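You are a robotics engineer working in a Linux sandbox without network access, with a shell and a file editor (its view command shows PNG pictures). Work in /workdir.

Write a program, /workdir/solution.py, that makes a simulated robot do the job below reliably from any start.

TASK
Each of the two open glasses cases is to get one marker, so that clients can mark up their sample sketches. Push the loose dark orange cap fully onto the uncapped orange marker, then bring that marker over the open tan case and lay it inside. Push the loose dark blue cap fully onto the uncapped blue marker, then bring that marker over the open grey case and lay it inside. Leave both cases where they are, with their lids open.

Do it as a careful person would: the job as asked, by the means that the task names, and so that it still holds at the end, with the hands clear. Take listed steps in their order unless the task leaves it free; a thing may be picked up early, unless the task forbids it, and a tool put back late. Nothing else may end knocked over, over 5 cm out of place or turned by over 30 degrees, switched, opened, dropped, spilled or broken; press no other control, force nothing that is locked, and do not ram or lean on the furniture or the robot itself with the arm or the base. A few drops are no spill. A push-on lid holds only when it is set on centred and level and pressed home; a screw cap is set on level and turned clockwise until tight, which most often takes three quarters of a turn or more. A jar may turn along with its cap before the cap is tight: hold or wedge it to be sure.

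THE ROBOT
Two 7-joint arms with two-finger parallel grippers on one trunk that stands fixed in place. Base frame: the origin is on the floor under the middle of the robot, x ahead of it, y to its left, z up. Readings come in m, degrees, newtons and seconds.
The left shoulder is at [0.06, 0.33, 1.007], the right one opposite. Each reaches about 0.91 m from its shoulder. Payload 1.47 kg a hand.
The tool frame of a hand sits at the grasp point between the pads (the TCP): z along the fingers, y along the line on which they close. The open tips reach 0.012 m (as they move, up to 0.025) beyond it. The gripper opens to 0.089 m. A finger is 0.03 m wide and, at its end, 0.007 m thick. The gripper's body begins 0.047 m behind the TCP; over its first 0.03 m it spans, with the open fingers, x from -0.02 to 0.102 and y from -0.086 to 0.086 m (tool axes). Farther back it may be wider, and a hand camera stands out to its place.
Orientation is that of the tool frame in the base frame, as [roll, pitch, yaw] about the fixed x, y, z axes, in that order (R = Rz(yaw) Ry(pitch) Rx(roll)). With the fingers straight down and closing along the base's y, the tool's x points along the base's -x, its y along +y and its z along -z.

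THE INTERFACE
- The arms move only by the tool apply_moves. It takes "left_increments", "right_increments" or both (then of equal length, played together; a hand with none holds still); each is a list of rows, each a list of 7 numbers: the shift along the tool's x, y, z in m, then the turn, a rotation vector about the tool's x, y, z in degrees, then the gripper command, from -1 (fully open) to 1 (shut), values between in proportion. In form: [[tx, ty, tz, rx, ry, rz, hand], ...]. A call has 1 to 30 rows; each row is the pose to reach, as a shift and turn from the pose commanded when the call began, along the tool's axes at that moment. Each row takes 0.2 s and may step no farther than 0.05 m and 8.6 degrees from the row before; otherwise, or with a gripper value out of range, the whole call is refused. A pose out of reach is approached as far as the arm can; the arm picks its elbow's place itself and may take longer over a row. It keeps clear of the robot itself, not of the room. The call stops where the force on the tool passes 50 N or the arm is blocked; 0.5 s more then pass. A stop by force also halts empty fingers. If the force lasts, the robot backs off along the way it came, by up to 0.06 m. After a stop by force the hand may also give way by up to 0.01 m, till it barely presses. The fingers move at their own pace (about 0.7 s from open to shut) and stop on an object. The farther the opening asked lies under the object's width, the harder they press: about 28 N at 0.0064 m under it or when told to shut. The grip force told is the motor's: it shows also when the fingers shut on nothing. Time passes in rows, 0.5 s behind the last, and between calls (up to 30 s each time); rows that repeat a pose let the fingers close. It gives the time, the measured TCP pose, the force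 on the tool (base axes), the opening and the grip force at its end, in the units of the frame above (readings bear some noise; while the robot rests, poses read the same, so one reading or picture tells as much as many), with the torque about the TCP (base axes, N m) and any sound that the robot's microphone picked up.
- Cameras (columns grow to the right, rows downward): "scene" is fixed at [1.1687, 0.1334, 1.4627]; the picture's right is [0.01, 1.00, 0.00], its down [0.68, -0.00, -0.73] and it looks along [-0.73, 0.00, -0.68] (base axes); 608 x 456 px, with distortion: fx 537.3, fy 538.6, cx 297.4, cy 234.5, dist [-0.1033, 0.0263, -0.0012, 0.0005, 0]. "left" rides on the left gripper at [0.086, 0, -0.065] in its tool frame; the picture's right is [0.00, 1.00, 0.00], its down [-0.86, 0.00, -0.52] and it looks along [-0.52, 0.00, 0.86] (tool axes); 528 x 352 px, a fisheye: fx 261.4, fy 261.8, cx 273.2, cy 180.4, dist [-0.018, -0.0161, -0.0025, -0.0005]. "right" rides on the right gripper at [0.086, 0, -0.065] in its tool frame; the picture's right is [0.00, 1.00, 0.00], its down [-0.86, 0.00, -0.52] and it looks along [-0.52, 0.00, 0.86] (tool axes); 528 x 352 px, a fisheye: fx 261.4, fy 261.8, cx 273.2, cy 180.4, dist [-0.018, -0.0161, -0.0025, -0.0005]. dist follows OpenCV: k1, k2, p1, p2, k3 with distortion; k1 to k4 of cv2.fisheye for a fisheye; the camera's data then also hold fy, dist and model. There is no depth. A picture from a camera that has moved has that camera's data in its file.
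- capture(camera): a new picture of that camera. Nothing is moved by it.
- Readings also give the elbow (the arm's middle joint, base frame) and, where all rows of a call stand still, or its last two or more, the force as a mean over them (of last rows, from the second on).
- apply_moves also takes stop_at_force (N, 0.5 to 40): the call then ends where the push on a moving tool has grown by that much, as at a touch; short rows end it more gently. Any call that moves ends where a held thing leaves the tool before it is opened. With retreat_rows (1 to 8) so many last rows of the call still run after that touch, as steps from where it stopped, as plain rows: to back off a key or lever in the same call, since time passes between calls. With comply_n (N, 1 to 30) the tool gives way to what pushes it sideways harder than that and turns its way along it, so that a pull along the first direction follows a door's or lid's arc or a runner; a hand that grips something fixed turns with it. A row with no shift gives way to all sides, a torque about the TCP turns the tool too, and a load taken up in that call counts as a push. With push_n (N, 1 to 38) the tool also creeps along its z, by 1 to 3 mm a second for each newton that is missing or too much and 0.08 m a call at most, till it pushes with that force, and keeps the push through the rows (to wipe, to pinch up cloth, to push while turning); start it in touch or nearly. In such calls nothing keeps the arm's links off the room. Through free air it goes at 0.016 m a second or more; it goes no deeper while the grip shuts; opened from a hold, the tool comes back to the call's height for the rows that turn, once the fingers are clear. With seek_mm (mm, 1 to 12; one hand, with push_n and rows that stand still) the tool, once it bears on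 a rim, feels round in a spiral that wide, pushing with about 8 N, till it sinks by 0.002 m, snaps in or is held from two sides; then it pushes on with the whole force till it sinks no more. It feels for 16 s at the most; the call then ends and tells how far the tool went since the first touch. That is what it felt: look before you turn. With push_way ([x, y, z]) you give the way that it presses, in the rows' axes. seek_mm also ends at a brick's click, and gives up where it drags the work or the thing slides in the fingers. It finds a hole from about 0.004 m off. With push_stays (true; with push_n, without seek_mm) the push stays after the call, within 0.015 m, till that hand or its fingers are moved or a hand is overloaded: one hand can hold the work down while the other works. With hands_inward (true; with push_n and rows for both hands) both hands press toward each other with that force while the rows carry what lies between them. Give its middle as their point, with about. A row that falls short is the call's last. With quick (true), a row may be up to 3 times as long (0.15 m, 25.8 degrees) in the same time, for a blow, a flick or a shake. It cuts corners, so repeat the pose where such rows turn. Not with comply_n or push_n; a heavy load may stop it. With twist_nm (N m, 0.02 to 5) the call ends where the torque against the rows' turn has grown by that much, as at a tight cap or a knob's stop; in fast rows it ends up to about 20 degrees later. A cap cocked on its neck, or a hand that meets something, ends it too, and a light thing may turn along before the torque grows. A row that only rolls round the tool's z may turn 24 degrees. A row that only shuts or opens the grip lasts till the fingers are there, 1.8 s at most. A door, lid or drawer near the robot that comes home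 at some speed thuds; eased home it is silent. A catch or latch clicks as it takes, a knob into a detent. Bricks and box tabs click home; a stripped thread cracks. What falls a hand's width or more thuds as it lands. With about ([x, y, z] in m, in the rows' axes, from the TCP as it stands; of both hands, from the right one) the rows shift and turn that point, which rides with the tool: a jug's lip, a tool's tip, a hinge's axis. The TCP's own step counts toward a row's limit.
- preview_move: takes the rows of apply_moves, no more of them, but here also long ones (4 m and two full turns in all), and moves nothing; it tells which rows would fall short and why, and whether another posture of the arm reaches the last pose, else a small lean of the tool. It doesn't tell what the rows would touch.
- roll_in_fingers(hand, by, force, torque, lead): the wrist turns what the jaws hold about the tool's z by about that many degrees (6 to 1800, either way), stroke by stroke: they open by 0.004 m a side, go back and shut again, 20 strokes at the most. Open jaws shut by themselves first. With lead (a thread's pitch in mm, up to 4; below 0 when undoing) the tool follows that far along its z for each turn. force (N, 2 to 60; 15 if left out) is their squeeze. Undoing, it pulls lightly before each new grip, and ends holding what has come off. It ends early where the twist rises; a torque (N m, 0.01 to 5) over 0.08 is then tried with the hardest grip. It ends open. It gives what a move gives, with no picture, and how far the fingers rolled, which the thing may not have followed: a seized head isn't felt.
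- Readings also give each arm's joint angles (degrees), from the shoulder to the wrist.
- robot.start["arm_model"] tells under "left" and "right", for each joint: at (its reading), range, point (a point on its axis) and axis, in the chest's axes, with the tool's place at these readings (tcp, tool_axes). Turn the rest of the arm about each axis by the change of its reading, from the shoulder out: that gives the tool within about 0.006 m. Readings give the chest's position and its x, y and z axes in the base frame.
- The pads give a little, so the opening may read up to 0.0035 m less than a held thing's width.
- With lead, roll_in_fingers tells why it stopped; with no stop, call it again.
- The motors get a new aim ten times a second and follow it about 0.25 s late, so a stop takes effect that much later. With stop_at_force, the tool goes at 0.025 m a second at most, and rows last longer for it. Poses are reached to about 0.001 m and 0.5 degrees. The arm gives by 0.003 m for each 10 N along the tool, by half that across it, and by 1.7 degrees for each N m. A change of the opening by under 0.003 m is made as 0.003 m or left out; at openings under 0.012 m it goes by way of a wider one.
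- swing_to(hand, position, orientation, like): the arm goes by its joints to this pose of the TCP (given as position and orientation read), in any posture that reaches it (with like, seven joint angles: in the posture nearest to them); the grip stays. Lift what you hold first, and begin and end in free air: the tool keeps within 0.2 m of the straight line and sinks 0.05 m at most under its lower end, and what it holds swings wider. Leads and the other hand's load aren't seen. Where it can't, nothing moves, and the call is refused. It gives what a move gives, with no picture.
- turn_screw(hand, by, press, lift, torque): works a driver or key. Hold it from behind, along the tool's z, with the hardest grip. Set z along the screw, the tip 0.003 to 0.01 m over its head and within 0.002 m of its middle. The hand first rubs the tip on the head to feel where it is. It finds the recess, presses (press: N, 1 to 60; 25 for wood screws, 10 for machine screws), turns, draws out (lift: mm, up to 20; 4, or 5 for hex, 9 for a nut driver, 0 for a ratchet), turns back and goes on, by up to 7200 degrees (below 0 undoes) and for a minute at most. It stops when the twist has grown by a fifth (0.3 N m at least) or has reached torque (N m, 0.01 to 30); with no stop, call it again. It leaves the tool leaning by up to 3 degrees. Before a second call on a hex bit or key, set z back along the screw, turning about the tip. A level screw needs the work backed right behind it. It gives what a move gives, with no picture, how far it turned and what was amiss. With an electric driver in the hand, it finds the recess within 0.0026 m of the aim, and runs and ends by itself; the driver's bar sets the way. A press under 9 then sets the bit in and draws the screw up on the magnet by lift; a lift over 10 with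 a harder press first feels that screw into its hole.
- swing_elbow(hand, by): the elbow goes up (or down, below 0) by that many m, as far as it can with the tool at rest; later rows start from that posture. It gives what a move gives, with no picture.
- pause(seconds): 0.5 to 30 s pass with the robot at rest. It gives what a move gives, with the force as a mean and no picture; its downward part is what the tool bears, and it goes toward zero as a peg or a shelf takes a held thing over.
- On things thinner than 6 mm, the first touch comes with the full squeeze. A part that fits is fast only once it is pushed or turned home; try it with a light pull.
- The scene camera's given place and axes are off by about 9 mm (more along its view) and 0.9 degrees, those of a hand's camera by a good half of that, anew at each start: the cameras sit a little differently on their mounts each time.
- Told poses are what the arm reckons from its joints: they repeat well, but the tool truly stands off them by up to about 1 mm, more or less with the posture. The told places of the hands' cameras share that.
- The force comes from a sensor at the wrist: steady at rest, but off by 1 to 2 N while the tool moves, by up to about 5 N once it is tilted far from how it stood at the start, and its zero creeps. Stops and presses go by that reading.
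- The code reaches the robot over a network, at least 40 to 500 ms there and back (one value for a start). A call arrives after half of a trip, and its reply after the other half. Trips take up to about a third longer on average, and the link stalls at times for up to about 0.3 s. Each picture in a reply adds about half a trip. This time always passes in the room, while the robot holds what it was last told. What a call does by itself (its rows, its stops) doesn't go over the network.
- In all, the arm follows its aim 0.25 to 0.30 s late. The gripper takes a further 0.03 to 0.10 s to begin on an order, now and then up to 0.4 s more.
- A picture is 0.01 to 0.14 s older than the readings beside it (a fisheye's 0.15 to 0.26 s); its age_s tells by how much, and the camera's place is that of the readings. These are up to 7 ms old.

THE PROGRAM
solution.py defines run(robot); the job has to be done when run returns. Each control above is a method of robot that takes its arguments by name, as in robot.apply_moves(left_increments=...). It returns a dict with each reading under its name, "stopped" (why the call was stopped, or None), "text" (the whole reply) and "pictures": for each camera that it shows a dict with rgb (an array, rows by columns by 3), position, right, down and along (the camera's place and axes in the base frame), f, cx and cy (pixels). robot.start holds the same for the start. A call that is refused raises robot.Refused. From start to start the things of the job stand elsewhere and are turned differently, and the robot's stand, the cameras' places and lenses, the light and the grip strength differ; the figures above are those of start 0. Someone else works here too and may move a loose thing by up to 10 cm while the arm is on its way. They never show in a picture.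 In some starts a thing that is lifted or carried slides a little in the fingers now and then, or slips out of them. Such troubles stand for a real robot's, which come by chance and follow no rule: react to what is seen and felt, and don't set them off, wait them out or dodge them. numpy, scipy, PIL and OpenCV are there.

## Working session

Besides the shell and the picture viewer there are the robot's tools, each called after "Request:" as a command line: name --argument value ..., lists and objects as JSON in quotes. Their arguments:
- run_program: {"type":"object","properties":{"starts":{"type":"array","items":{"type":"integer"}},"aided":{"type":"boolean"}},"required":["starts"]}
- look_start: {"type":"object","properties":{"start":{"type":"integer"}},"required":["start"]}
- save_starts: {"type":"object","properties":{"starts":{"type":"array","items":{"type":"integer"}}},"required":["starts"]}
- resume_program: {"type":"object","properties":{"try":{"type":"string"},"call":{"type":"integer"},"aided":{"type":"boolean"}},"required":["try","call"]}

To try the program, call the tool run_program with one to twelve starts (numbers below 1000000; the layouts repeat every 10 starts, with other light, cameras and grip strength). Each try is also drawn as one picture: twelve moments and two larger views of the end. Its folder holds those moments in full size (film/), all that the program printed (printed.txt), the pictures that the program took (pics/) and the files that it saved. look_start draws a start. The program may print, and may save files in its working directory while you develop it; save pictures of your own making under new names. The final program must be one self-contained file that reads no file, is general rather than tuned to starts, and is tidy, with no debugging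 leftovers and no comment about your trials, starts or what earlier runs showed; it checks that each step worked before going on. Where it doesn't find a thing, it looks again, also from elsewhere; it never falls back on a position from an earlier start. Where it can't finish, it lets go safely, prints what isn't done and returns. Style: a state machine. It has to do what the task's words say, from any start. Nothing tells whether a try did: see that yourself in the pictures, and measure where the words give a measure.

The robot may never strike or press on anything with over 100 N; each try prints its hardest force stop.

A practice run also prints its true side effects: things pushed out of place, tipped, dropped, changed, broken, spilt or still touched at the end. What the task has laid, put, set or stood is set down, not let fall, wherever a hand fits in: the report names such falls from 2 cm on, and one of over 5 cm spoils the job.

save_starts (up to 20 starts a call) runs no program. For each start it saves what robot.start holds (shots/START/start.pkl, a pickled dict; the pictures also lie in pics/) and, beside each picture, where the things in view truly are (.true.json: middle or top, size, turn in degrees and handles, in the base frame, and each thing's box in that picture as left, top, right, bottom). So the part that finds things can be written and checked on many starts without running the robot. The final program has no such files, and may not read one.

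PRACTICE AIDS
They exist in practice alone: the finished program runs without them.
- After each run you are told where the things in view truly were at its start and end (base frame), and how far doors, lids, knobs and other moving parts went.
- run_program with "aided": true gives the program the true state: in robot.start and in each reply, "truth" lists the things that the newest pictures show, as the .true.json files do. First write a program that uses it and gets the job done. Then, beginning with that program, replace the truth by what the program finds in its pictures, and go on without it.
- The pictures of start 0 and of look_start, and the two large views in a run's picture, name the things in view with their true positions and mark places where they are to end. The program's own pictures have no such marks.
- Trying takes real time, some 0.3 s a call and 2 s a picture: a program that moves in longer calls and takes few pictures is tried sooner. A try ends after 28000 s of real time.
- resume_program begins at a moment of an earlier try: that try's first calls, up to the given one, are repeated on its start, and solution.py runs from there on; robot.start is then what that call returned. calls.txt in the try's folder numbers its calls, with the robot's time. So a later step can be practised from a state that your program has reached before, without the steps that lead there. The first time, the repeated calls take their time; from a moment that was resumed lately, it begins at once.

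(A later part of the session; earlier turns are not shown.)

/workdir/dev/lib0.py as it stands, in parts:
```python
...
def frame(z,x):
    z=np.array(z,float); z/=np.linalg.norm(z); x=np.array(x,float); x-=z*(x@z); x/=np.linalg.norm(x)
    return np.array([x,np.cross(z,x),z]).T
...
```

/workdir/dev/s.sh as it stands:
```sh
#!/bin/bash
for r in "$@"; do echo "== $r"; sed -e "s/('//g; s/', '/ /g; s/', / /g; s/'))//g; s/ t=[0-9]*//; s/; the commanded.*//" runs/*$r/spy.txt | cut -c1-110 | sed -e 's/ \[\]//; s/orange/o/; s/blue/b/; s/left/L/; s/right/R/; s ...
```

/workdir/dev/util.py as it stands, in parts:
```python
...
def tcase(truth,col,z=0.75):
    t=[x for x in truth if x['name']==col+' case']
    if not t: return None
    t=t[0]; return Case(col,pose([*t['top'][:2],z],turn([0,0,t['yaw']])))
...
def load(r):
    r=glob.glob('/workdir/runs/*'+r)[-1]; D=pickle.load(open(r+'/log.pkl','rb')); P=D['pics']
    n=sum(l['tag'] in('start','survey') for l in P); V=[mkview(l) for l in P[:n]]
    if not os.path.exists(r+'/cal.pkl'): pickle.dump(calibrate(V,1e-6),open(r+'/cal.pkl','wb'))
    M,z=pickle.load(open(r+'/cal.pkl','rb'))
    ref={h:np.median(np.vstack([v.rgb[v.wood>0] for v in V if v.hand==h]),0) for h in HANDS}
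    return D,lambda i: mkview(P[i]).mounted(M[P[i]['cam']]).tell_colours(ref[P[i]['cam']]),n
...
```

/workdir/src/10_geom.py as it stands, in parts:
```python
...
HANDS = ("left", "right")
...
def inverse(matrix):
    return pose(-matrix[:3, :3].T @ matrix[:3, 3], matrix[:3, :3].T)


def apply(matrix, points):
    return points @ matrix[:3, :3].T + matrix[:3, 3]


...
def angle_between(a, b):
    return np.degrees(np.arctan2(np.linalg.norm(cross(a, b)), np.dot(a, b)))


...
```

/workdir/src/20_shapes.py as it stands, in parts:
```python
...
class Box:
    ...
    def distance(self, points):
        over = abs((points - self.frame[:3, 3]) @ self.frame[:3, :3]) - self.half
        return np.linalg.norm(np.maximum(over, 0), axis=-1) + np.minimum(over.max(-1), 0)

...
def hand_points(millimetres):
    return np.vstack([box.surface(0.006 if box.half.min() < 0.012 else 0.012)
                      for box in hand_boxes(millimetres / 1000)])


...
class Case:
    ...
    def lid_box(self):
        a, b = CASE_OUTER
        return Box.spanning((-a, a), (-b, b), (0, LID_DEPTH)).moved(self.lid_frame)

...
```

```bash
cd /workdir && export OMP_NUM_THREADS=1 OPENBLAS_NUM_THREADS=1 && dev/s.sh 018_start44 018_start45 018_start49 018_start51 | cut -c1-900; cat > dev/t13.py <<'E'
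exec(open('/workdir/dev/state.py').read())
# calls during which a case truly moved, with the nearest point of the hand to the solid lid
for run in sys.argv[1:]:
    D=pickle.load(open(glob.glob('/workdir/runs/*'+run)[-1]+'/log.pkl','rb')); last={}; TR=D['trace']
    for j,t in enumerate(TR):
        for col in('tan','grey'):
            C=tcase(t['truth'],col)
            if not C: continue
            if col in last and np.linalg.norm(C.middle-last[col][0].middle)>0.0012:
                C0,j0=last[col]; d=np.round(1000*apply(inverse(C0.frame),C.middle)[:2]); out=[]
                for q in TR[max(j0,j-4):j+1]:
                    h=min(HANDS,key=lambda h:np.linalg.norm(q['T'][h][:3,3]-C0.middle)); P=hand_points(2*round(q['w'][h]*500)); dist=C0.lid_box().distance(apply(q['T'][h],P)); k=dist.argmin()
                    out.append('#%d w%.0f z%.0f lid %.0f at %s'%(q['n'],1000*q['w'][h],1000*(q['T'][h][2,3]-.75),1000*dist[k],np.round(1000*P[k]).astype(int).tolist()))
                print(run[-7:],col,t['state'],d,'lean %.0f |'%(90-angle_between(t['T'][h][:3,2],C0.frame[:3,1])),'; '.join(out))
            last[col]=(C,j)
E
python3 dev/t13.py 018_start44 018_start45 018_start47 018_start48 018_start49 018_start51 014_start3{4,6,7,8,9} 014_start4{0,1,2,3}
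```

```text
== 018_start44
9 take L o m;21 sd; INJECT m [0.716 0.058 0.823];The o m slipped out of the L hand.;26 search;30 take L o m;34 take L o m;44 sd;53 take R o cap;67 sd;78 take R o cap;90 sd;100 slip_on;126 press;158 take L o m;172 lay; INJECT capped [0.581 0.311 0.815];The o m slipped out of the L hand.;177 search;181 take L o m;192 lay;202 take R b m;214 sd;224 take L b cap;238 sd;The b cap slipped out of the L hand.;242 search;247 take L b cap;259 sd;269 slip_on;290 press;321 take R b m;334 lay; INJECT capped [ 0.534 -0.22 0.816];The b m slipped out of the R hand.;340 search;345 take R b m;357 lay;
== 018_start45
9 take L o m;23 sd;32 take L o cap;41 sd; INJECT cap [0.621 0.024 0.783];The o cap slipped out of the L hand.;45 search;50 take L o cap;59 sd;68 slip_on;95 press;135 take L o m;148 lay; INJECT capped [0.559 0.183 0.816];The o m slipped out of the L hand.;153 search;157 take L o m;168 lay;178 take R b m;191 sd; INJECT m [ 0.576 -0.078 0.801];The b m slipped out of the R hand.;195 search;199 take R b m;210 sd;219 take L b cap;231 sd;240 take L b cap;251 sd; INJECT cap [0.57 0.06 0.79];The b cap slipped out of the L hand.;256 search;260 take L b cap;270 sd;279 slip_on;304 press;337 take R b m;351 lay; INJECT capped [ 0.501 -0.261 0.816];The b m slipped out of the R hand.;356 search;360 take R b m;371 lay;
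== 018_start49
9 take L o m;23 sd;32 take L o cap;42 sd;51 take L o cap;62 sd;71 slip_on;94 press;129 take L o m;141 lay; INJECT capped [0.65 0.284 0.816];The o m slipped out of the L hand.;145 search;150 take L o m;162 lay; INJECT capped [0.647 0.285 0.827];The o m slipped out of the L hand.;166 search;171 take L o m;183 lay;194 take R b m;207 sd;216 take L b cap;230 sd;239 take L b cap;249 sd;259 slip_on;282 press;315 take R b m;327 lay;
== 018_start51
9 take L o m;23 sd; INJECT m [0.641 0.014 0.801];The o m slipped out of the L hand.;27 search;31 take L o m;42 sd;51 take L o cap;64 sd;74 take L o cap;86 sd;95 slip_on;122 press;152 take L o m;165 lay; INJECT capped [0.599 0.276 0.816];The o m slipped out of the L hand.;171 search;176 take L o m;188 lay;202 take R b m;216 sd;225 take L b cap;238 sd;248 take L b cap;258 sd;267 slip_on;296 press;332 take R b m;345 lay;
start44 tan lay [-0.  4.] lean 5 | #200 w26 z30 lid -3 at [-14, 56, -37]; #201 w26 z90 lid 26 at [-17, 37, -15]
start44 grey lay [0. 2.] lean 5 | #365 w26 z29 lid -0 at [14, -56, -37]; #366 w26 z90 lid 26 at [17, -37, -15]
start45 tan lay [-1.  2.] lean 5 | #176 w26 z29 lid -1 at [-14, -56, -37]; #177 w26 z90 lid 27 at [17, -37, -15]
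start47 grey finish [0. 1.] lean 0 | #298 w15 z71 lid 14 at [-14, 51, -37]; #299 w15 z29 lid 4 at [-14, 51, -37]; #300 w26 z29 lid -1 at [-14, 56, -37]; #301 w26 z89 lid 26 at [-17, 37, -15]; #304 w26 z160 lid 40 at [-15, -20, 25]
start48 grey lay [1. 1.] lean 5 | #341 w26 z30 lid -1 at [-14, 56, -37]; #342 w26 z90 lid 27 at [-17, 37, -15]
start49 tan lay [2. 3.] lean 5 | #192 w26 z31 lid -4 at [-14, 56, -37]; #193 w26 z91 lid 24 at [-17, 37, -15]
start49 grey lay [0. 2.] lean 5 | #335 w26 z29 lid -1 at [-14, 56, -37]; #336 w26 z90 lid 27 at [-17, 37, -15]
start51 tan lay [-1.  5.] lean 5 | #200 w26 z30 lid -3 at [14, -56, -37]; #201 w26 z91 lid 25 at [17, -37, -15]
start37 grey lay [-1.  0.] lean 10 | #300 w15 z74 lid 24 at [14, 51, -37]; #301 w15 z32 lid 11 at [-14, 51, -37]
start41 grey lay [ 0. -5.] lean 10 | #304 w15 z31 lid 8 at [14, -51, -37]; #305 w26 z32 lid 4 at [14, -56, -37]
start41 grey lay [-1.  2.] lean 10 | #305 w26 z32 lid -2 at [14, -56, -37]; #306 w26 z90 lid 20 at [-11, -27, 18]
```

```bash
cd /workdir && ls && ls src dev && wc -l src/* && cat build.sh
```

```text
build.sh
dev
old
pics
runs
shots
solution.py
src
src_bak1
src_bak2
start0
dev:
S.pkl
a.png
anom.py
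b.png
bare.py
bel.py
cal.py
cal0.py
capb.py
col.py
d0.npy
e1.py
e2.py
e3.py
e4.py
e5.py
e6.py
f1.py
f2.py
f3.py
fing.py
fing2.py
fing3.py
fuzz.py
fuzz2.py
h.png
head.py
inject.py
lib0.py
ls.py
m0.png
m1.png
o1.txt
o2.txt
off.py
off2.py
paint.py
plan_test.py
press.py
prof.py
q.py
replay.py
s.sh
s1.pkl
s2.pkl
show.py
slips.py
spy.py
stat1.py
stat2.py
stat3.py
state.py
stub_eyes.py
t1.py
t10.py
t11.py
t12.py
t13.py
t2.py
t3.py
t4.py
t5.py
t6.py
t7.py
t8.py
t9.py
tab.py
tr.py
truemount.py
truthparts.py
util.py
z.png
z2.py
z3.py
zoom.py

src:
00_head.py
10_geom.py
20_shapes.py
30_arms.py
40_view.py
45_fit.py
50_eyes.py
60_plan.py
70_machine.py
    91 src/00_head.py
    94 src/10_geom.py
   217 src/20_shapes.py
   140 src/30_arms.py
   172 src/40_view.py
   204 src/45_fit.py
   256 src/50_eyes.py
   443 src/60_plan.py
   467 src/70_machine.py
  2084 total
#!/bin/bash
cd /workdir
case $1 in
 stub) cat src/[0-4]*.py dev/stub_eyes.py src/[67]*.py dev/spy.py > solution.py;;
 drop) cat src/*.py dev/spy.py dev/inject.py > solution.py;;
 spy) cat src/*.py dev/spy.py > solution.py;;
 *) cat src/*.py > solution.py;;
esac
python3 -c "import ast;ast.parse(open('solution.py').read())"
```

```bash
cd /workdir && cat src/60_plan.py
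```

```text
# ---------------------------------------------------------------- planning

class World:
    """What is believed to be where. Held parts are given in their hand's tool frame."""

    def __init__(self):
        self.table = None
        self.centre = None
        self.space = None
        self.cases = {}
        self.loose = {}
        self.capped = set()
        self.last_seen = {}
        self.held = {hand: None for hand in HANDS}

    @staticmethod
    def key(part):
        return part.colour, "cap" if part.kind == "cap" else "marker"

    def holder(self, key):
        return next((hand for hand, part in self.held.items() if part and self.key(part) == key), None)

    def part(self, key):
        hand = self.holder(key)
        return self.held[hand] if hand else self.loose.get(key)

    def unheld(self):
        """Keys of the things that should lie somewhere: cases, markers and loose caps."""
        keys = [(case, "case") for _, case in JOBS] + [(colour, "marker") for colour, _ in JOBS]
        keys += [(colour, "cap") for colour, _ in JOBS if colour not in self.capped]
        return [key for key in keys if not self.holder(key)]

    def thing(self, key):
        return self.cases.get(key[0]) if key[1] == "case" else self.loose.get(key)

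    def place(self, key, thing):
        self.last_seen[key] = thing.middle
        if key[1] == "case":
            self.cases[key[0]] = thing
        else:
            self.loose[key] = thing

    def forget(self, key):
        return self.cases.pop(key[0], None) if key[1] == "case" else self.loose.pop(key, None)

    def is_bare(self, points, margin):
        """Whether the points keep this far from the table's edge and from strange things."""
        cells = np.clip(np.rint((points[:, :2] - MAP_LOW) / MAP_STEP).astype(int), 0, np.subtract(self.space.shape, 1))
        return bool((self.space[cells[:, 0], cells[:, 1]] > margin).all())

    def floor(self, point):
        return self.table + CASE_FLOOR * any(case.covers(point) for case in self.cases.values())

    def resting(self, part):
        """The part as it would stand or lie on the floor under it."""
        axis, height = unit(part.axis * [1, 1, 0]), RADIUS
        if part.upright:
            axis, height = UP * np.sign(part.axis[2]), part.length / 2
        elif part.kind == "cap":
            axis, height = axis + UP * (CAP[1][1] - RADIUS) / CAP_LENGTH, (RADIUS + CAP[1][1]) / 2
        return Part.around(part.kind, part.colour, np.array([*part.middle[:2], self.floor(part.middle) + height]), axis)

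    def supports(self, marker):
        """Boxes of all that a marker could lie across; a cap on its nib isn't among them."""
        others = [part for key, part in self.loose.items()
                  if key != self.key(marker) and not (part.kind == "cap" and depth_in(marker, part) is not None)]
        return [box for other in (*self.cases.values(), *others) for box in other.boxes()]

    def may_be_propped(self, marker):
        return clearance(self.resting(marker).points(), self.supports(marker)) < 0.008

    def is_propped(self, part):
        return not part.upright and part.middle[2] > self.floor(part.middle) + RADIUS + 0.003

    def settled(self, marker):
        """A propped marker let down onto what's under it, about its low end or level; None if nothing bears it."""
        boxes, ends = self.supports(marker), marker.at(np.array([0, marker.length]))
        level = abs(marker.axis[2]) < 0.04
        floors = np.array([self.floor(end) for end in ends]) + RADIUS
        lifted = np.ones(2) if level else np.eye(2)[ends[:, 2].argmax()]
        for rise in np.arange(0.044, 0.011, -0.001):
            ends[:, 2] = floors + rise * lifted
            trial = Part.around(marker.kind, marker.colour, ends.mean(0), ends[1] - ends[0])
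            halves = (trial.at(np.linspace(-0.002, marker.length + 0.002, 60)) - UP * RADIUS).reshape(2, -1, 3)
            if all(clearance(half, boxes) < 0.001 for half in halves[lifted > 0]):
                return trial
        return None


@dataclass
class Grasp:
    opening: float
    hover: np.ndarray
    pose: np.ndarray
    lift: list


@dataclass
class Laying:
    hover: np.ndarray
    steps: list
    leave: np.ndarray


class Planner:
    """Chooses poses and routes that are within reach and clear of everything known."""

    def __init__(self, arms, world):
        self.arms, self.world = arms, world
        self.setbacks = 0

    def supposing(self, part, hand=None, tool=None):
        """A planner for the world with this part taken away, or held by a hand that took it at this pose."""
        world = copy(self.world)
        world.loose = {key: other for key, other in world.loose.items() if key != World.key(part)}
        if hand:
            world.held = {**world.held, hand: part.moved(inverse(tool))}
        return Planner(self.arms, world)

    def ranked(self, options):
        """The options of finite cost, the cheapest first; each setback stirs their order more."""
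        stir = np.random.default_rng(self.setbacks).random(len(options)) * min(self.setbacks, 3)
        order = np.argsort(stir + [option[0] for option in options], kind="stable")
        return [options[k] for k in order if options[k][0] < np.inf]

    def obstacles(self, hand=None, skip=()):
        boxes = [box for case in self.world.cases.values() for box in case.boxes()]
        boxes += [box for key, part in self.world.loose.items() if key not in skip for box in part.boxes()]
        if hand:
            boxes += self.occupied(OTHER[hand], self.arms.tool(OTHER[hand]))
        return boxes

    def occupied(self, hand, tool):
        load = self.world.held[hand]
        boxes = hand_boxes(self.arms.width(hand)) + (load.boxes() if load else [])
        return [box.moved(tool) for box in boxes]

    def body(self, opening, load=None):
        points = hand_points(2 * round(opening * 500))
        return np.vstack([points, load.points()]) if load else points

    def room(self, points, poses, boxes, table=True, least=0.0):
        """Clearance of the tool-fixed points along the poses; not told exactly once it's under the least."""
        room = np.inf
        for tool in poses:
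            placed = apply(tool, points)
            room = min(room, clearance(placed, boxes), placed[:, 2].min() - self.world.table if table else np.inf)
            if room < least:
                break
        return room

    def effort(self, hand, tool):
        """A cost that grows toward the limits of the arm; infinite beyond them."""
        stretch, twist, bend, roll = self.arms.posture(hand, tool)
        fold = bend * np.cos(np.radians(twist))
        if stretch > MAX_STRETCH or abs(roll) > MAX_WRIST_ROLL or fold < LEAST_WRIST_FOLD:
            return np.inf
        return max(stretch - 0.60, 0) / 0.02 + max(28 - fold, 0) / 8 + max(abs(roll) - 105, 0) / 30

    def route(self, hand, target):
        """The lowest clear way to the target: straight, or up, across and down; None if there's none."""
        here, boxes = self.arms.tool(hand), self.obstacles(hand)
        points = self.body(self.arms.width(hand), self.world.held[hand])
        ways = [[target]]
        for slanted, height in itertools.product((False, True), self.world.table + np.arange(0.07, 0.32, 0.025)):
            if height > min(here[2, 3], target[2, 3]):
                ways.append([shifted(p, (p[:3, 2] / p[2, 2] if slanted else UP) * max(height - p[2, 3], 0))
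                             for p in (here, target)] + [target])
        at_ends, rooms, refused = self.room(points, [here], boxes), {}, set()
        at_ends = min(at_ends, max(self.room(points, [target], boxes), 0))
        for wanted in (min(0.02, 0.8 * at_ends), min(0.008, 0.5 * at_ends), min(0.002, at_ends - 0.001)):
            for k, way in enumerate(ways):
                if k not in rooms:
                    rooms[k] = self.room(points, self.arms.path(hand, way, step=0.012), boxes, least=min(at_ends - 0.001, 0))
                if rooms[k] >= wanted and k not in refused and len(refused) < 4:
                    if self.arms.can_reach(hand, self.arms.path(hand, way)):
                        return way
                    refused.add(k)
        return None

    def grips(self, hand, part):
        """Ways to pinch the part, as (cost, opening, tool pose)."""
        openings = ((0.038, 0.0), (0.028, 0.7), (0.022, 2.5))
        if part.upright:
            ahead = bearing(part.middle - self.arms.shoulder[hand])
            for aside, pitch, (opening, cost) in itertools.product(
                    range(-160, 161, 20), (50, 42, 35), openings):
                axes = hand_axes(ahead + aside, pitch)
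                bare = 0.005 + FINGER_HALF * np.sin(np.radians(pitch))
                tips = part.at(bare if part.axis[2] > 0 else CAP_LENGTH - bare)
                yield (cost + abs(aside) / 180 + (50 - pitch) / 15, opening,
                       pose(tips - axes[:, 2] * fingertip(2 * RADIUS), axes))
            return
        best, stations, front = {"cap": (CAP_GRIP, CAP_GRIP + np.array([0, -0.008, 0.008, -0.016]), -1),
                                 "marker": (0.07, np.arange(0.01, 0.111, 0.01), 1),
                                 "capped": (0.07, np.arange(0.01, 0.151, 0.01), 1)}[part.kind]
        floor = self.world.floor(part.middle)
        propped = self.world.is_propped(part)
        depths, rolls = ((0.008, 0.004), (0, 8, -8, 17, -17, 27, -27)) if propped else ((0.008,), (0, 6, -6, 12, -12))
        for side, pitch, roll in itertools.product((1, -1), (0, 7, -7, 14, -14, 21, -21, 30, -30, 42, -42), rolls):
            axes = hand_axes(bearing(side * part.axis), pitch, roll)
            turn_cost = 2.0 * (side != front) + abs(pitch) / 10 + abs(roll) / 4
            for station, depth, (opening, cost) in itertools.product(stations, depths, openings):
                lowest = FINGER_HALF * abs(axes[2, 0]) + (opening / 2 + FINGER_THICK) * abs(axes[2, 1])
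                point = part.at(station)
                overlap = min((point[2] - floor - 0.0012 - lowest) / -axes[2, 2], depth)
                if overlap + FINGER_HALF * abs(axes[2, 0]) > 0.0025 and overlap > -0.002:
                    cost += turn_cost + 7.5 * abs(station - best) / part.length + (depths[0] - depth) / 0.002
                    yield cost, opening, pose(point - axes[:, 2] * (fingertip(2 * RADIUS) - overlap), axes)

    def grasps(self, hand, part, suits=None):
        """Clear grasps of a loose part, the best first; suits may refuse a tool pose."""
        boxes = self.obstacles(skip=[World.key(part)])
        lifts = list(itertools.islice(self.lifts(part, boxes), 8))
        options = self.ranked([(cost + self.effort(hand, tool), opening, tool)
                               for cost, opening, tool in (self.grips(hand, part) if lifts else ())])
        rooms = {}
        for wanted, dearest in ((0.009, 4.5), (0.005, 9.0), (0.0015, np.inf)):
            for k, (cost, opening, tool) in enumerate(options):
                if cost > dearest:
                    continue
                points = self.body(opening)
                if k not in rooms:
                    low = apply(tool, points[points[:, 2] < -0.04])[:, 2].min() < self.world.table + 0.008
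                    rooms[k] = 0.0 if low else self.room(points, [tool], boxes, table=False)
                if rooms[k] < wanted + 0.0005 or (suits and not suits(tool)):
                    continue
                hover = self.way_out(hand, tool, points, boxes, wanted, ([-tool[:3, 2] * 0.045], [UP * 0.045]))
                lift = hover and self.way_out(hand, tool, self.body(2 * RADIUS), boxes, wanted, lifts)
                if lift:
                    yield Grasp(opening, hover[-1], tool, lift)

    def lifts(self, part, boxes):
        """Shifts, aside and then up, by which a part itself comes clear of what's around it."""
        points, ways = part.points(), [heading(bearing(part.axis) + yaw) for yaw in (90, 270, 0, 180)]
        at_start = clearance(points, boxes)
        asides = [0 * UP] + [way * far + UP * 0.002 for far in (0.015, 0.035, 0.06) for way in ways]
        rises = [UP * 0.045] + [UP * 0.04 + way * 0.02 for way in ways]
        for wanted, aside, rise in itertools.product((0.006, 0.001), asides, rises):
            if (clearance(points + aside + rise, boxes) > wanted
                    and all(clearance(points + shift, boxes) > min(wanted, at_start) - 0.001 for shift in strides([aside, aside + rise]))):
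                yield [aside, aside + rise]

    def way_out(self, hand, tool, points, boxes, wanted, ways):
        """The first of these ways, each a list of shifts, that the hand can go from a pose at the table."""
        for way in ways:
            poses = [shifted(tool, shift) for shift in strides(way)[::-1]]
            if self.effort(hand, poses[0]) < np.inf and self.room(points, poses, boxes, False, wanted) >= wanted:
                return [shifted(tool, shift) for shift in way]
        return None

    def can_take(self, part):
        return any(next(self.grasps(hand, part), None) for hand in HANDS)

    def foresight(self, hand, part):
        """A test whether, taken at a tool pose, the part can go to its next place without a new grip."""
        case, marker = self.world.cases.get(dict(JOBS)[part.colour]), self.world.loose.get((part.colour, "marker"))
        answers = {}

        def suits(tool):
            load = part.moved(inverse(tool))
            hold = (*np.rint(load.axis * 8), round(load.middle[0] / 0.03))
            if hold not in answers:
                then = self.supposing(part, hand, tool)
                answers[hold] = (then.lining_up(hand, marker) if part.kind == "cap" else next(then.layings(hand, case), None))
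            return answers[hold] is not None

        return suits if (part.kind == "capped" and case) or (part.kind == "cap" and marker and not part.upright) else None

    def holding(self, hand, frame, spin):
        """The tool pose that puts the held part at this frame, spun about its axis."""
        load = self.world.held[hand]
        grip = pose(load.frame[:3, 3], axes_from(load.axis, cross([0, 1, 0], load.axis)))
        return frame @ pose([0, 0, 0], turn([0, 0, spin])) @ inverse(grip)

    def pokes(self, hand, point, way, swings, sweep, boxes, wanted):
        """Poses of the shut hand behind a point on the table, ready to push this way, as (cost, pose)."""
        points, options = self.body(0.0), []
        for spin, swing, slant in itertools.product(PUSH_SPINS, swings, (0, 5, -5)):
            axes = turn(way * swing) @ turn(cross(way, UP) * slant) @ hand_axes(bearing(way) + spin)
            fingers = points[points[:, 2] > fingertip(0.0) - 2 * RADIUS] @ axes.T
            tips = axes[:, 2] * fingertip(0.0)
            position = point - tips - way * ((fingers - tips) @ way).max()
            position[2] = self.world.table + 0.002 - fingers[:, 2].min()
            tool = pose(position, axes)
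            options.append((PUSH_SPINS[spin] + abs(swing) / 7 + abs(slant) / 3 + self.effort(hand, tool), tool))
        for cost, tool in self.ranked(options):
            if self.room(points, [shifted(tool, shift) for shift in sweep], boxes, table=False) >= wanted:
                yield cost, tool

    def pushers(self, marker, length, wanted):
        """Poses of the two shut hands at the ends of a lying marker, or None."""
        if abs(marker.axis[1]) < 0.6:
            return None
        boxes, found = self.obstacles(skip=[(marker.colour, "marker"), (marker.colour, "cap")]), {}
        for hand in HANDS:
            way = -OUTWARD[hand] * np.sign(marker.axis[1]) * marker.axis
            end = marker.at(length / 2) - way * (length / 2 + PUSH_GAP)
            sweep = (0, way * 0.012, -way * 0.008, UP * 0.03)
            found[hand] = list(itertools.islice(self.pokes(hand, end, way, (0, 7, -7, 14, -14), sweep, boxes, wanted), 6))
            if not found[hand]:
                return None
        for (_, left), (_, right) in sorted(itertools.product(*found.values()), key=lambda p: p[0][0] + p[1][0]):
            if self.room(self.body(0.0), [left], [box.moved(right) for box in hand_boxes(0.0)], table=False) > 0.045:
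                return {"left": left, "right": right}
        return None

    def best_pushers(self, marker, length):
        return next(filter(None, (self.pushers(marker, length, wanted) for wanted in (0.012, 0.006, 0.002))), None)

    def shoves(self, part):
        """Strokes (hand, start, end) of a shut hand that push a part to where it can be taken."""
        boxes, points = self.obstacles(skip=[World.key(part)]), part.points()
        yaws = bearing(part.axis) + np.arange(0, 360, 30 if part.kind == "cap" else 180)
        for distance, way in itertools.product((0.04, 0.08, 0.13), [heading(yaw) for yaw in yaws]):
            there = part.moved(pose(way * distance))
            sweep = strides([way * distance])
            if (any(clearance(points + shift, boxes) < -0.002 for shift in sweep)
                    or not self.world.is_bare(there.middle[None], 0.01) or not self.can_take(there)):
                continue
            behind = part.middle + way * (((points - part.middle) @ way).min() - PUSH_GAP)
            for aside, hand in itertools.product((0, 0.006, -0.006, 0.012, -0.012), self.nearest(part.middle)):
                for _, tool in self.pokes(hand, behind + cross(UP, way) * aside, way, (0, 14, -14, 28, -28, 42, -42),
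                                          (0, UP * 0.03, *sweep), boxes, 0.0015):
                    end = shifted(tool, way * (distance + PUSH_GAP))
                    fingers = [box.moved(tool) for box in finger_boxes(0.0)]
                    if self.effort(hand, end) < np.inf and clearance(behind - way * 0.005 + np.zeros((1, 3)), fingers) < 0:
                        yield hand, tool, end

    def nearest(self, point):
        return sorted(HANDS, key=lambda hand: np.linalg.norm(point - self.arms.shoulder[hand]))

    def stroke_is_clear(self, hand, tool, marker, wanted):
        """Whether the hand, at the cap before the nib, can slide it on."""
        boxes = self.obstacles(skip=[(marker.colour, "marker"), (marker.colour, "cap")])
        poses = [shifted(tool, -marker.axis * d) for d in np.linspace(0, LINE_UP_GAP + LOOSE_DEPTH, 4)]
        poses += [shifted(p, UP * 0.04) for p in (poses[0], poses[-1])]
        return (all(self.effort(hand, p) < np.inf for p in poses)
                and self.room(self.body(0.028), poses, boxes, table=False) >= wanted)

    def workable(self, marker, wanted=0.003):
        """Whether the cap can be slid on and pressed home where the marker lies."""
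        hand, spot = cap_side(marker), cap_on(marker, -LINE_UP_GAP)
        if marker.middle[2] > self.world.table + RADIUS + 0.001:
            return False
        strokes = (tool for cost, opening, tool in self.grips(hand, spot) if cost < 1.5 and opening == 0.028)
        return (self.pushers(marker, LENGTH["capped"], wanted) is not None
                and any(self.stroke_is_clear(hand, tool, marker, wanted) for tool in strokes))

    def layings(self, hand, case, start=None):
        """Ways to tilt the held marker into the case: one end down to its wall, then level."""
        load, options = self.world.held[hand], []
        for way, aside, spin in itertools.product((1, -1), (0.008, 0.013, 0.003, 0.017), range(0, 360, 5)):
            axis = case.frame[:3, 0] * way
            middle = apply(case.frame, np.array([0, -aside, CASE_FLOOR + RADIUS]))
            tool = self.holding(hand, pose(middle - axis * load.length / 2, axes_from(axis, UP)), spin)
            lean = 90 - angle_between(tool[:3, 2], case.frame[:3, 1])
            if tool[2, 2] < -0.7 and -3 < lean < 17:
                cost = abs(aside - 0.008) / 0.008 + abs(lean - 5) / 6 + self.effort(hand, tool)
                if start is not None:
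                    cost += np.linalg.norm(turn_vector(start[:3, :3].T @ tool[:3, :3])) / 60
                options.append((cost, axis, middle, tool))
        boxes, fingers = self.obstacles(), self.body(RELEASE_OPENING)
        gripping, marker = self.body(2 * RADIUS), load.points()
        for wanted in (0.006, 0.002):
            for _, axis, middle, tool in self.ranked(options):
                lift = UP * max(self.world.table + CASE_FLOOR + 0.001 - apply(tool, fingers)[:, 2].min(), 0.0005)
                middle, tool = middle + lift, shifted(tool, lift)
                for end in (-1, 1) if lift[2] < MOST_FALL else ():
                    low = middle + end * axis * load.length / 2
                    tilt = pose(low, turn(cross(UP, axis) * end * 9)) @ pose(-low)
                    wall = end * axis * (CASE_INNER[0] - load.length / 2 + 0.001)
                    hover = shifted(tool, UP * 0.055 - case.frame[:3, 1] * 0.004)
                    steps = [shifted(tilt @ tool, -end * axis * 0.005 + UP * 0.03),
                             shifted(tilt @ tool, -end * axis * 0.005 + UP * 0.005),
                             shifted(tilt @ tool, wall + UP * 0.005),
                             shifted(tool, wall * 0.9 + UP * 0.003), shifted(tool, wall * 0.7)]
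                    leave = shifted(steps[-1], UP * 0.06 - case.frame[:3, 1] * 0.004)
                    if (all(self.effort(hand, p) < np.inf for p in (hover, *steps))
                            and self.room(gripping, [hover, *steps], boxes, table=False) > wanted
                            and self.room(marker, [hover, *steps], [case.lid_box()], table=False) > wanted
                            and self.room(fingers, self.arms.line(hand, steps[-1], leave, 0.015), boxes, False) > wanted):
                        yield Laying(hover, steps, leave)
                        break

    def putting(self, hand, part):
        """The tool pose that lays the held part where this one lies, or tips it over there; None if there's none."""
        load, body = self.world.held[hand], self.body(RELEASE_OPENING)
        tips = body[:, 2] > -0.04
        for rise in (0, 10, 20, 30) if load.kind == "cap" else (0,):
            low = 0.0 if load.axis[2] < 0 else load.length
            tilt = turn(cross(part.axis, UP) * rise * (-1 if low else 1))
            frame = pose(part.at(low), tilt) @ pose(-part.at(low)) @ part.frame
            frame[2, 3] += self.world.table - replace(part, frame=frame).points()[:, 2].min()
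            frame[:3, :3] = axes_from(frame[:3, 2], UP)
            tool = min((self.holding(hand, frame, spin) for spin in (0, 180)), key=lambda t: t[2, 2])
            heights = apply(tool, body)[:, 2] - self.world.table
            if heights[~tips].min() > 0.015:
                tool = shifted(tool, UP * max(0.001 - heights[tips].min(), 0))
                clear = self.effort(hand, tool) < 3 and self.room(
                    body, [tool, shifted(tool, UP * 0.04)], self.obstacles(), table=False) > 0.005
                return tool if clear else None
        return None

    def lining_up(self, hand, marker):
        """The tool pose that lays the held cap before the marker's nib, or None."""
        return self.putting(hand, cap_on(marker, -LINE_UP_GAP)) if abs(self.world.held[hand].axis[2]) < 0.55 else None

    def spots(self, part, gap, margin, like=None):
        """Places near a part where it could lie: across the table's middle or, if given, along this direction."""
        boxes, options = self.obstacles(), []
        offs = {yaw: angle_between(heading(yaw), like) if like is not None else abs(90 - yaw % 180)
                for yaw in range(0, 360, 45 if part.kind == "cap" else 15)}
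        for x, y in itertools.product(np.arange(0.42, 0.73, 0.02), np.arange(-0.14, 0.141, 0.02)):
            middle = np.array([x, y, self.world.table + RADIUS])
            if not any(case.covers(middle, 0.02) for case in self.world.cases.values()):
                cost = np.linalg.norm(middle[:2] - part.middle[:2]) / 0.1 + abs(y) / 0.2
                options += [(cost + off / 60, middle, yaw) for yaw, off in offs.items() if off < (95 if part.kind == "cap" else 50)]
        for _, middle, yaw in self.ranked(options):
            spot = Part.around(part.kind, part.colour, middle, heading(yaw))
            if (self.world.is_bare(spot.at(np.linspace(-0.02, part.length + 0.04, 10)), margin)
                    and clearance(spot.points(), boxes) > gap):
                yield spot

    def set_downs(self, hand, wanted):
        """Tool poses that put the held part down: a wanted one, if they can, where the next step needs it."""
        part = self.world.held[hand].moved(self.arms.tool(hand))
        marker = self.world.loose.get((part.colour, "marker"))
        if wanted and part.kind == "marker":
            for room in (0.014, 0.007):
                for spot in self.spots(part, 0.012, 0.05):
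                    tool = self.putting(hand, spot)
                    if tool is not None and self.workable(spot, room):
                        yield tool
        elif wanted and marker and self.workable(marker):
            tool = self.lining_up(hand, marker)
            if tool is not None:
                yield tool
        for gap, margin in ((0.025 if wanted else 0.05, 0.05), (0.012, 0.02)):
            for spot in self.spots(part, gap, margin, marker.axis if marker else None):
                tool = self.putting(hand, spot)
                if tool is not None:
                    yield tool
```

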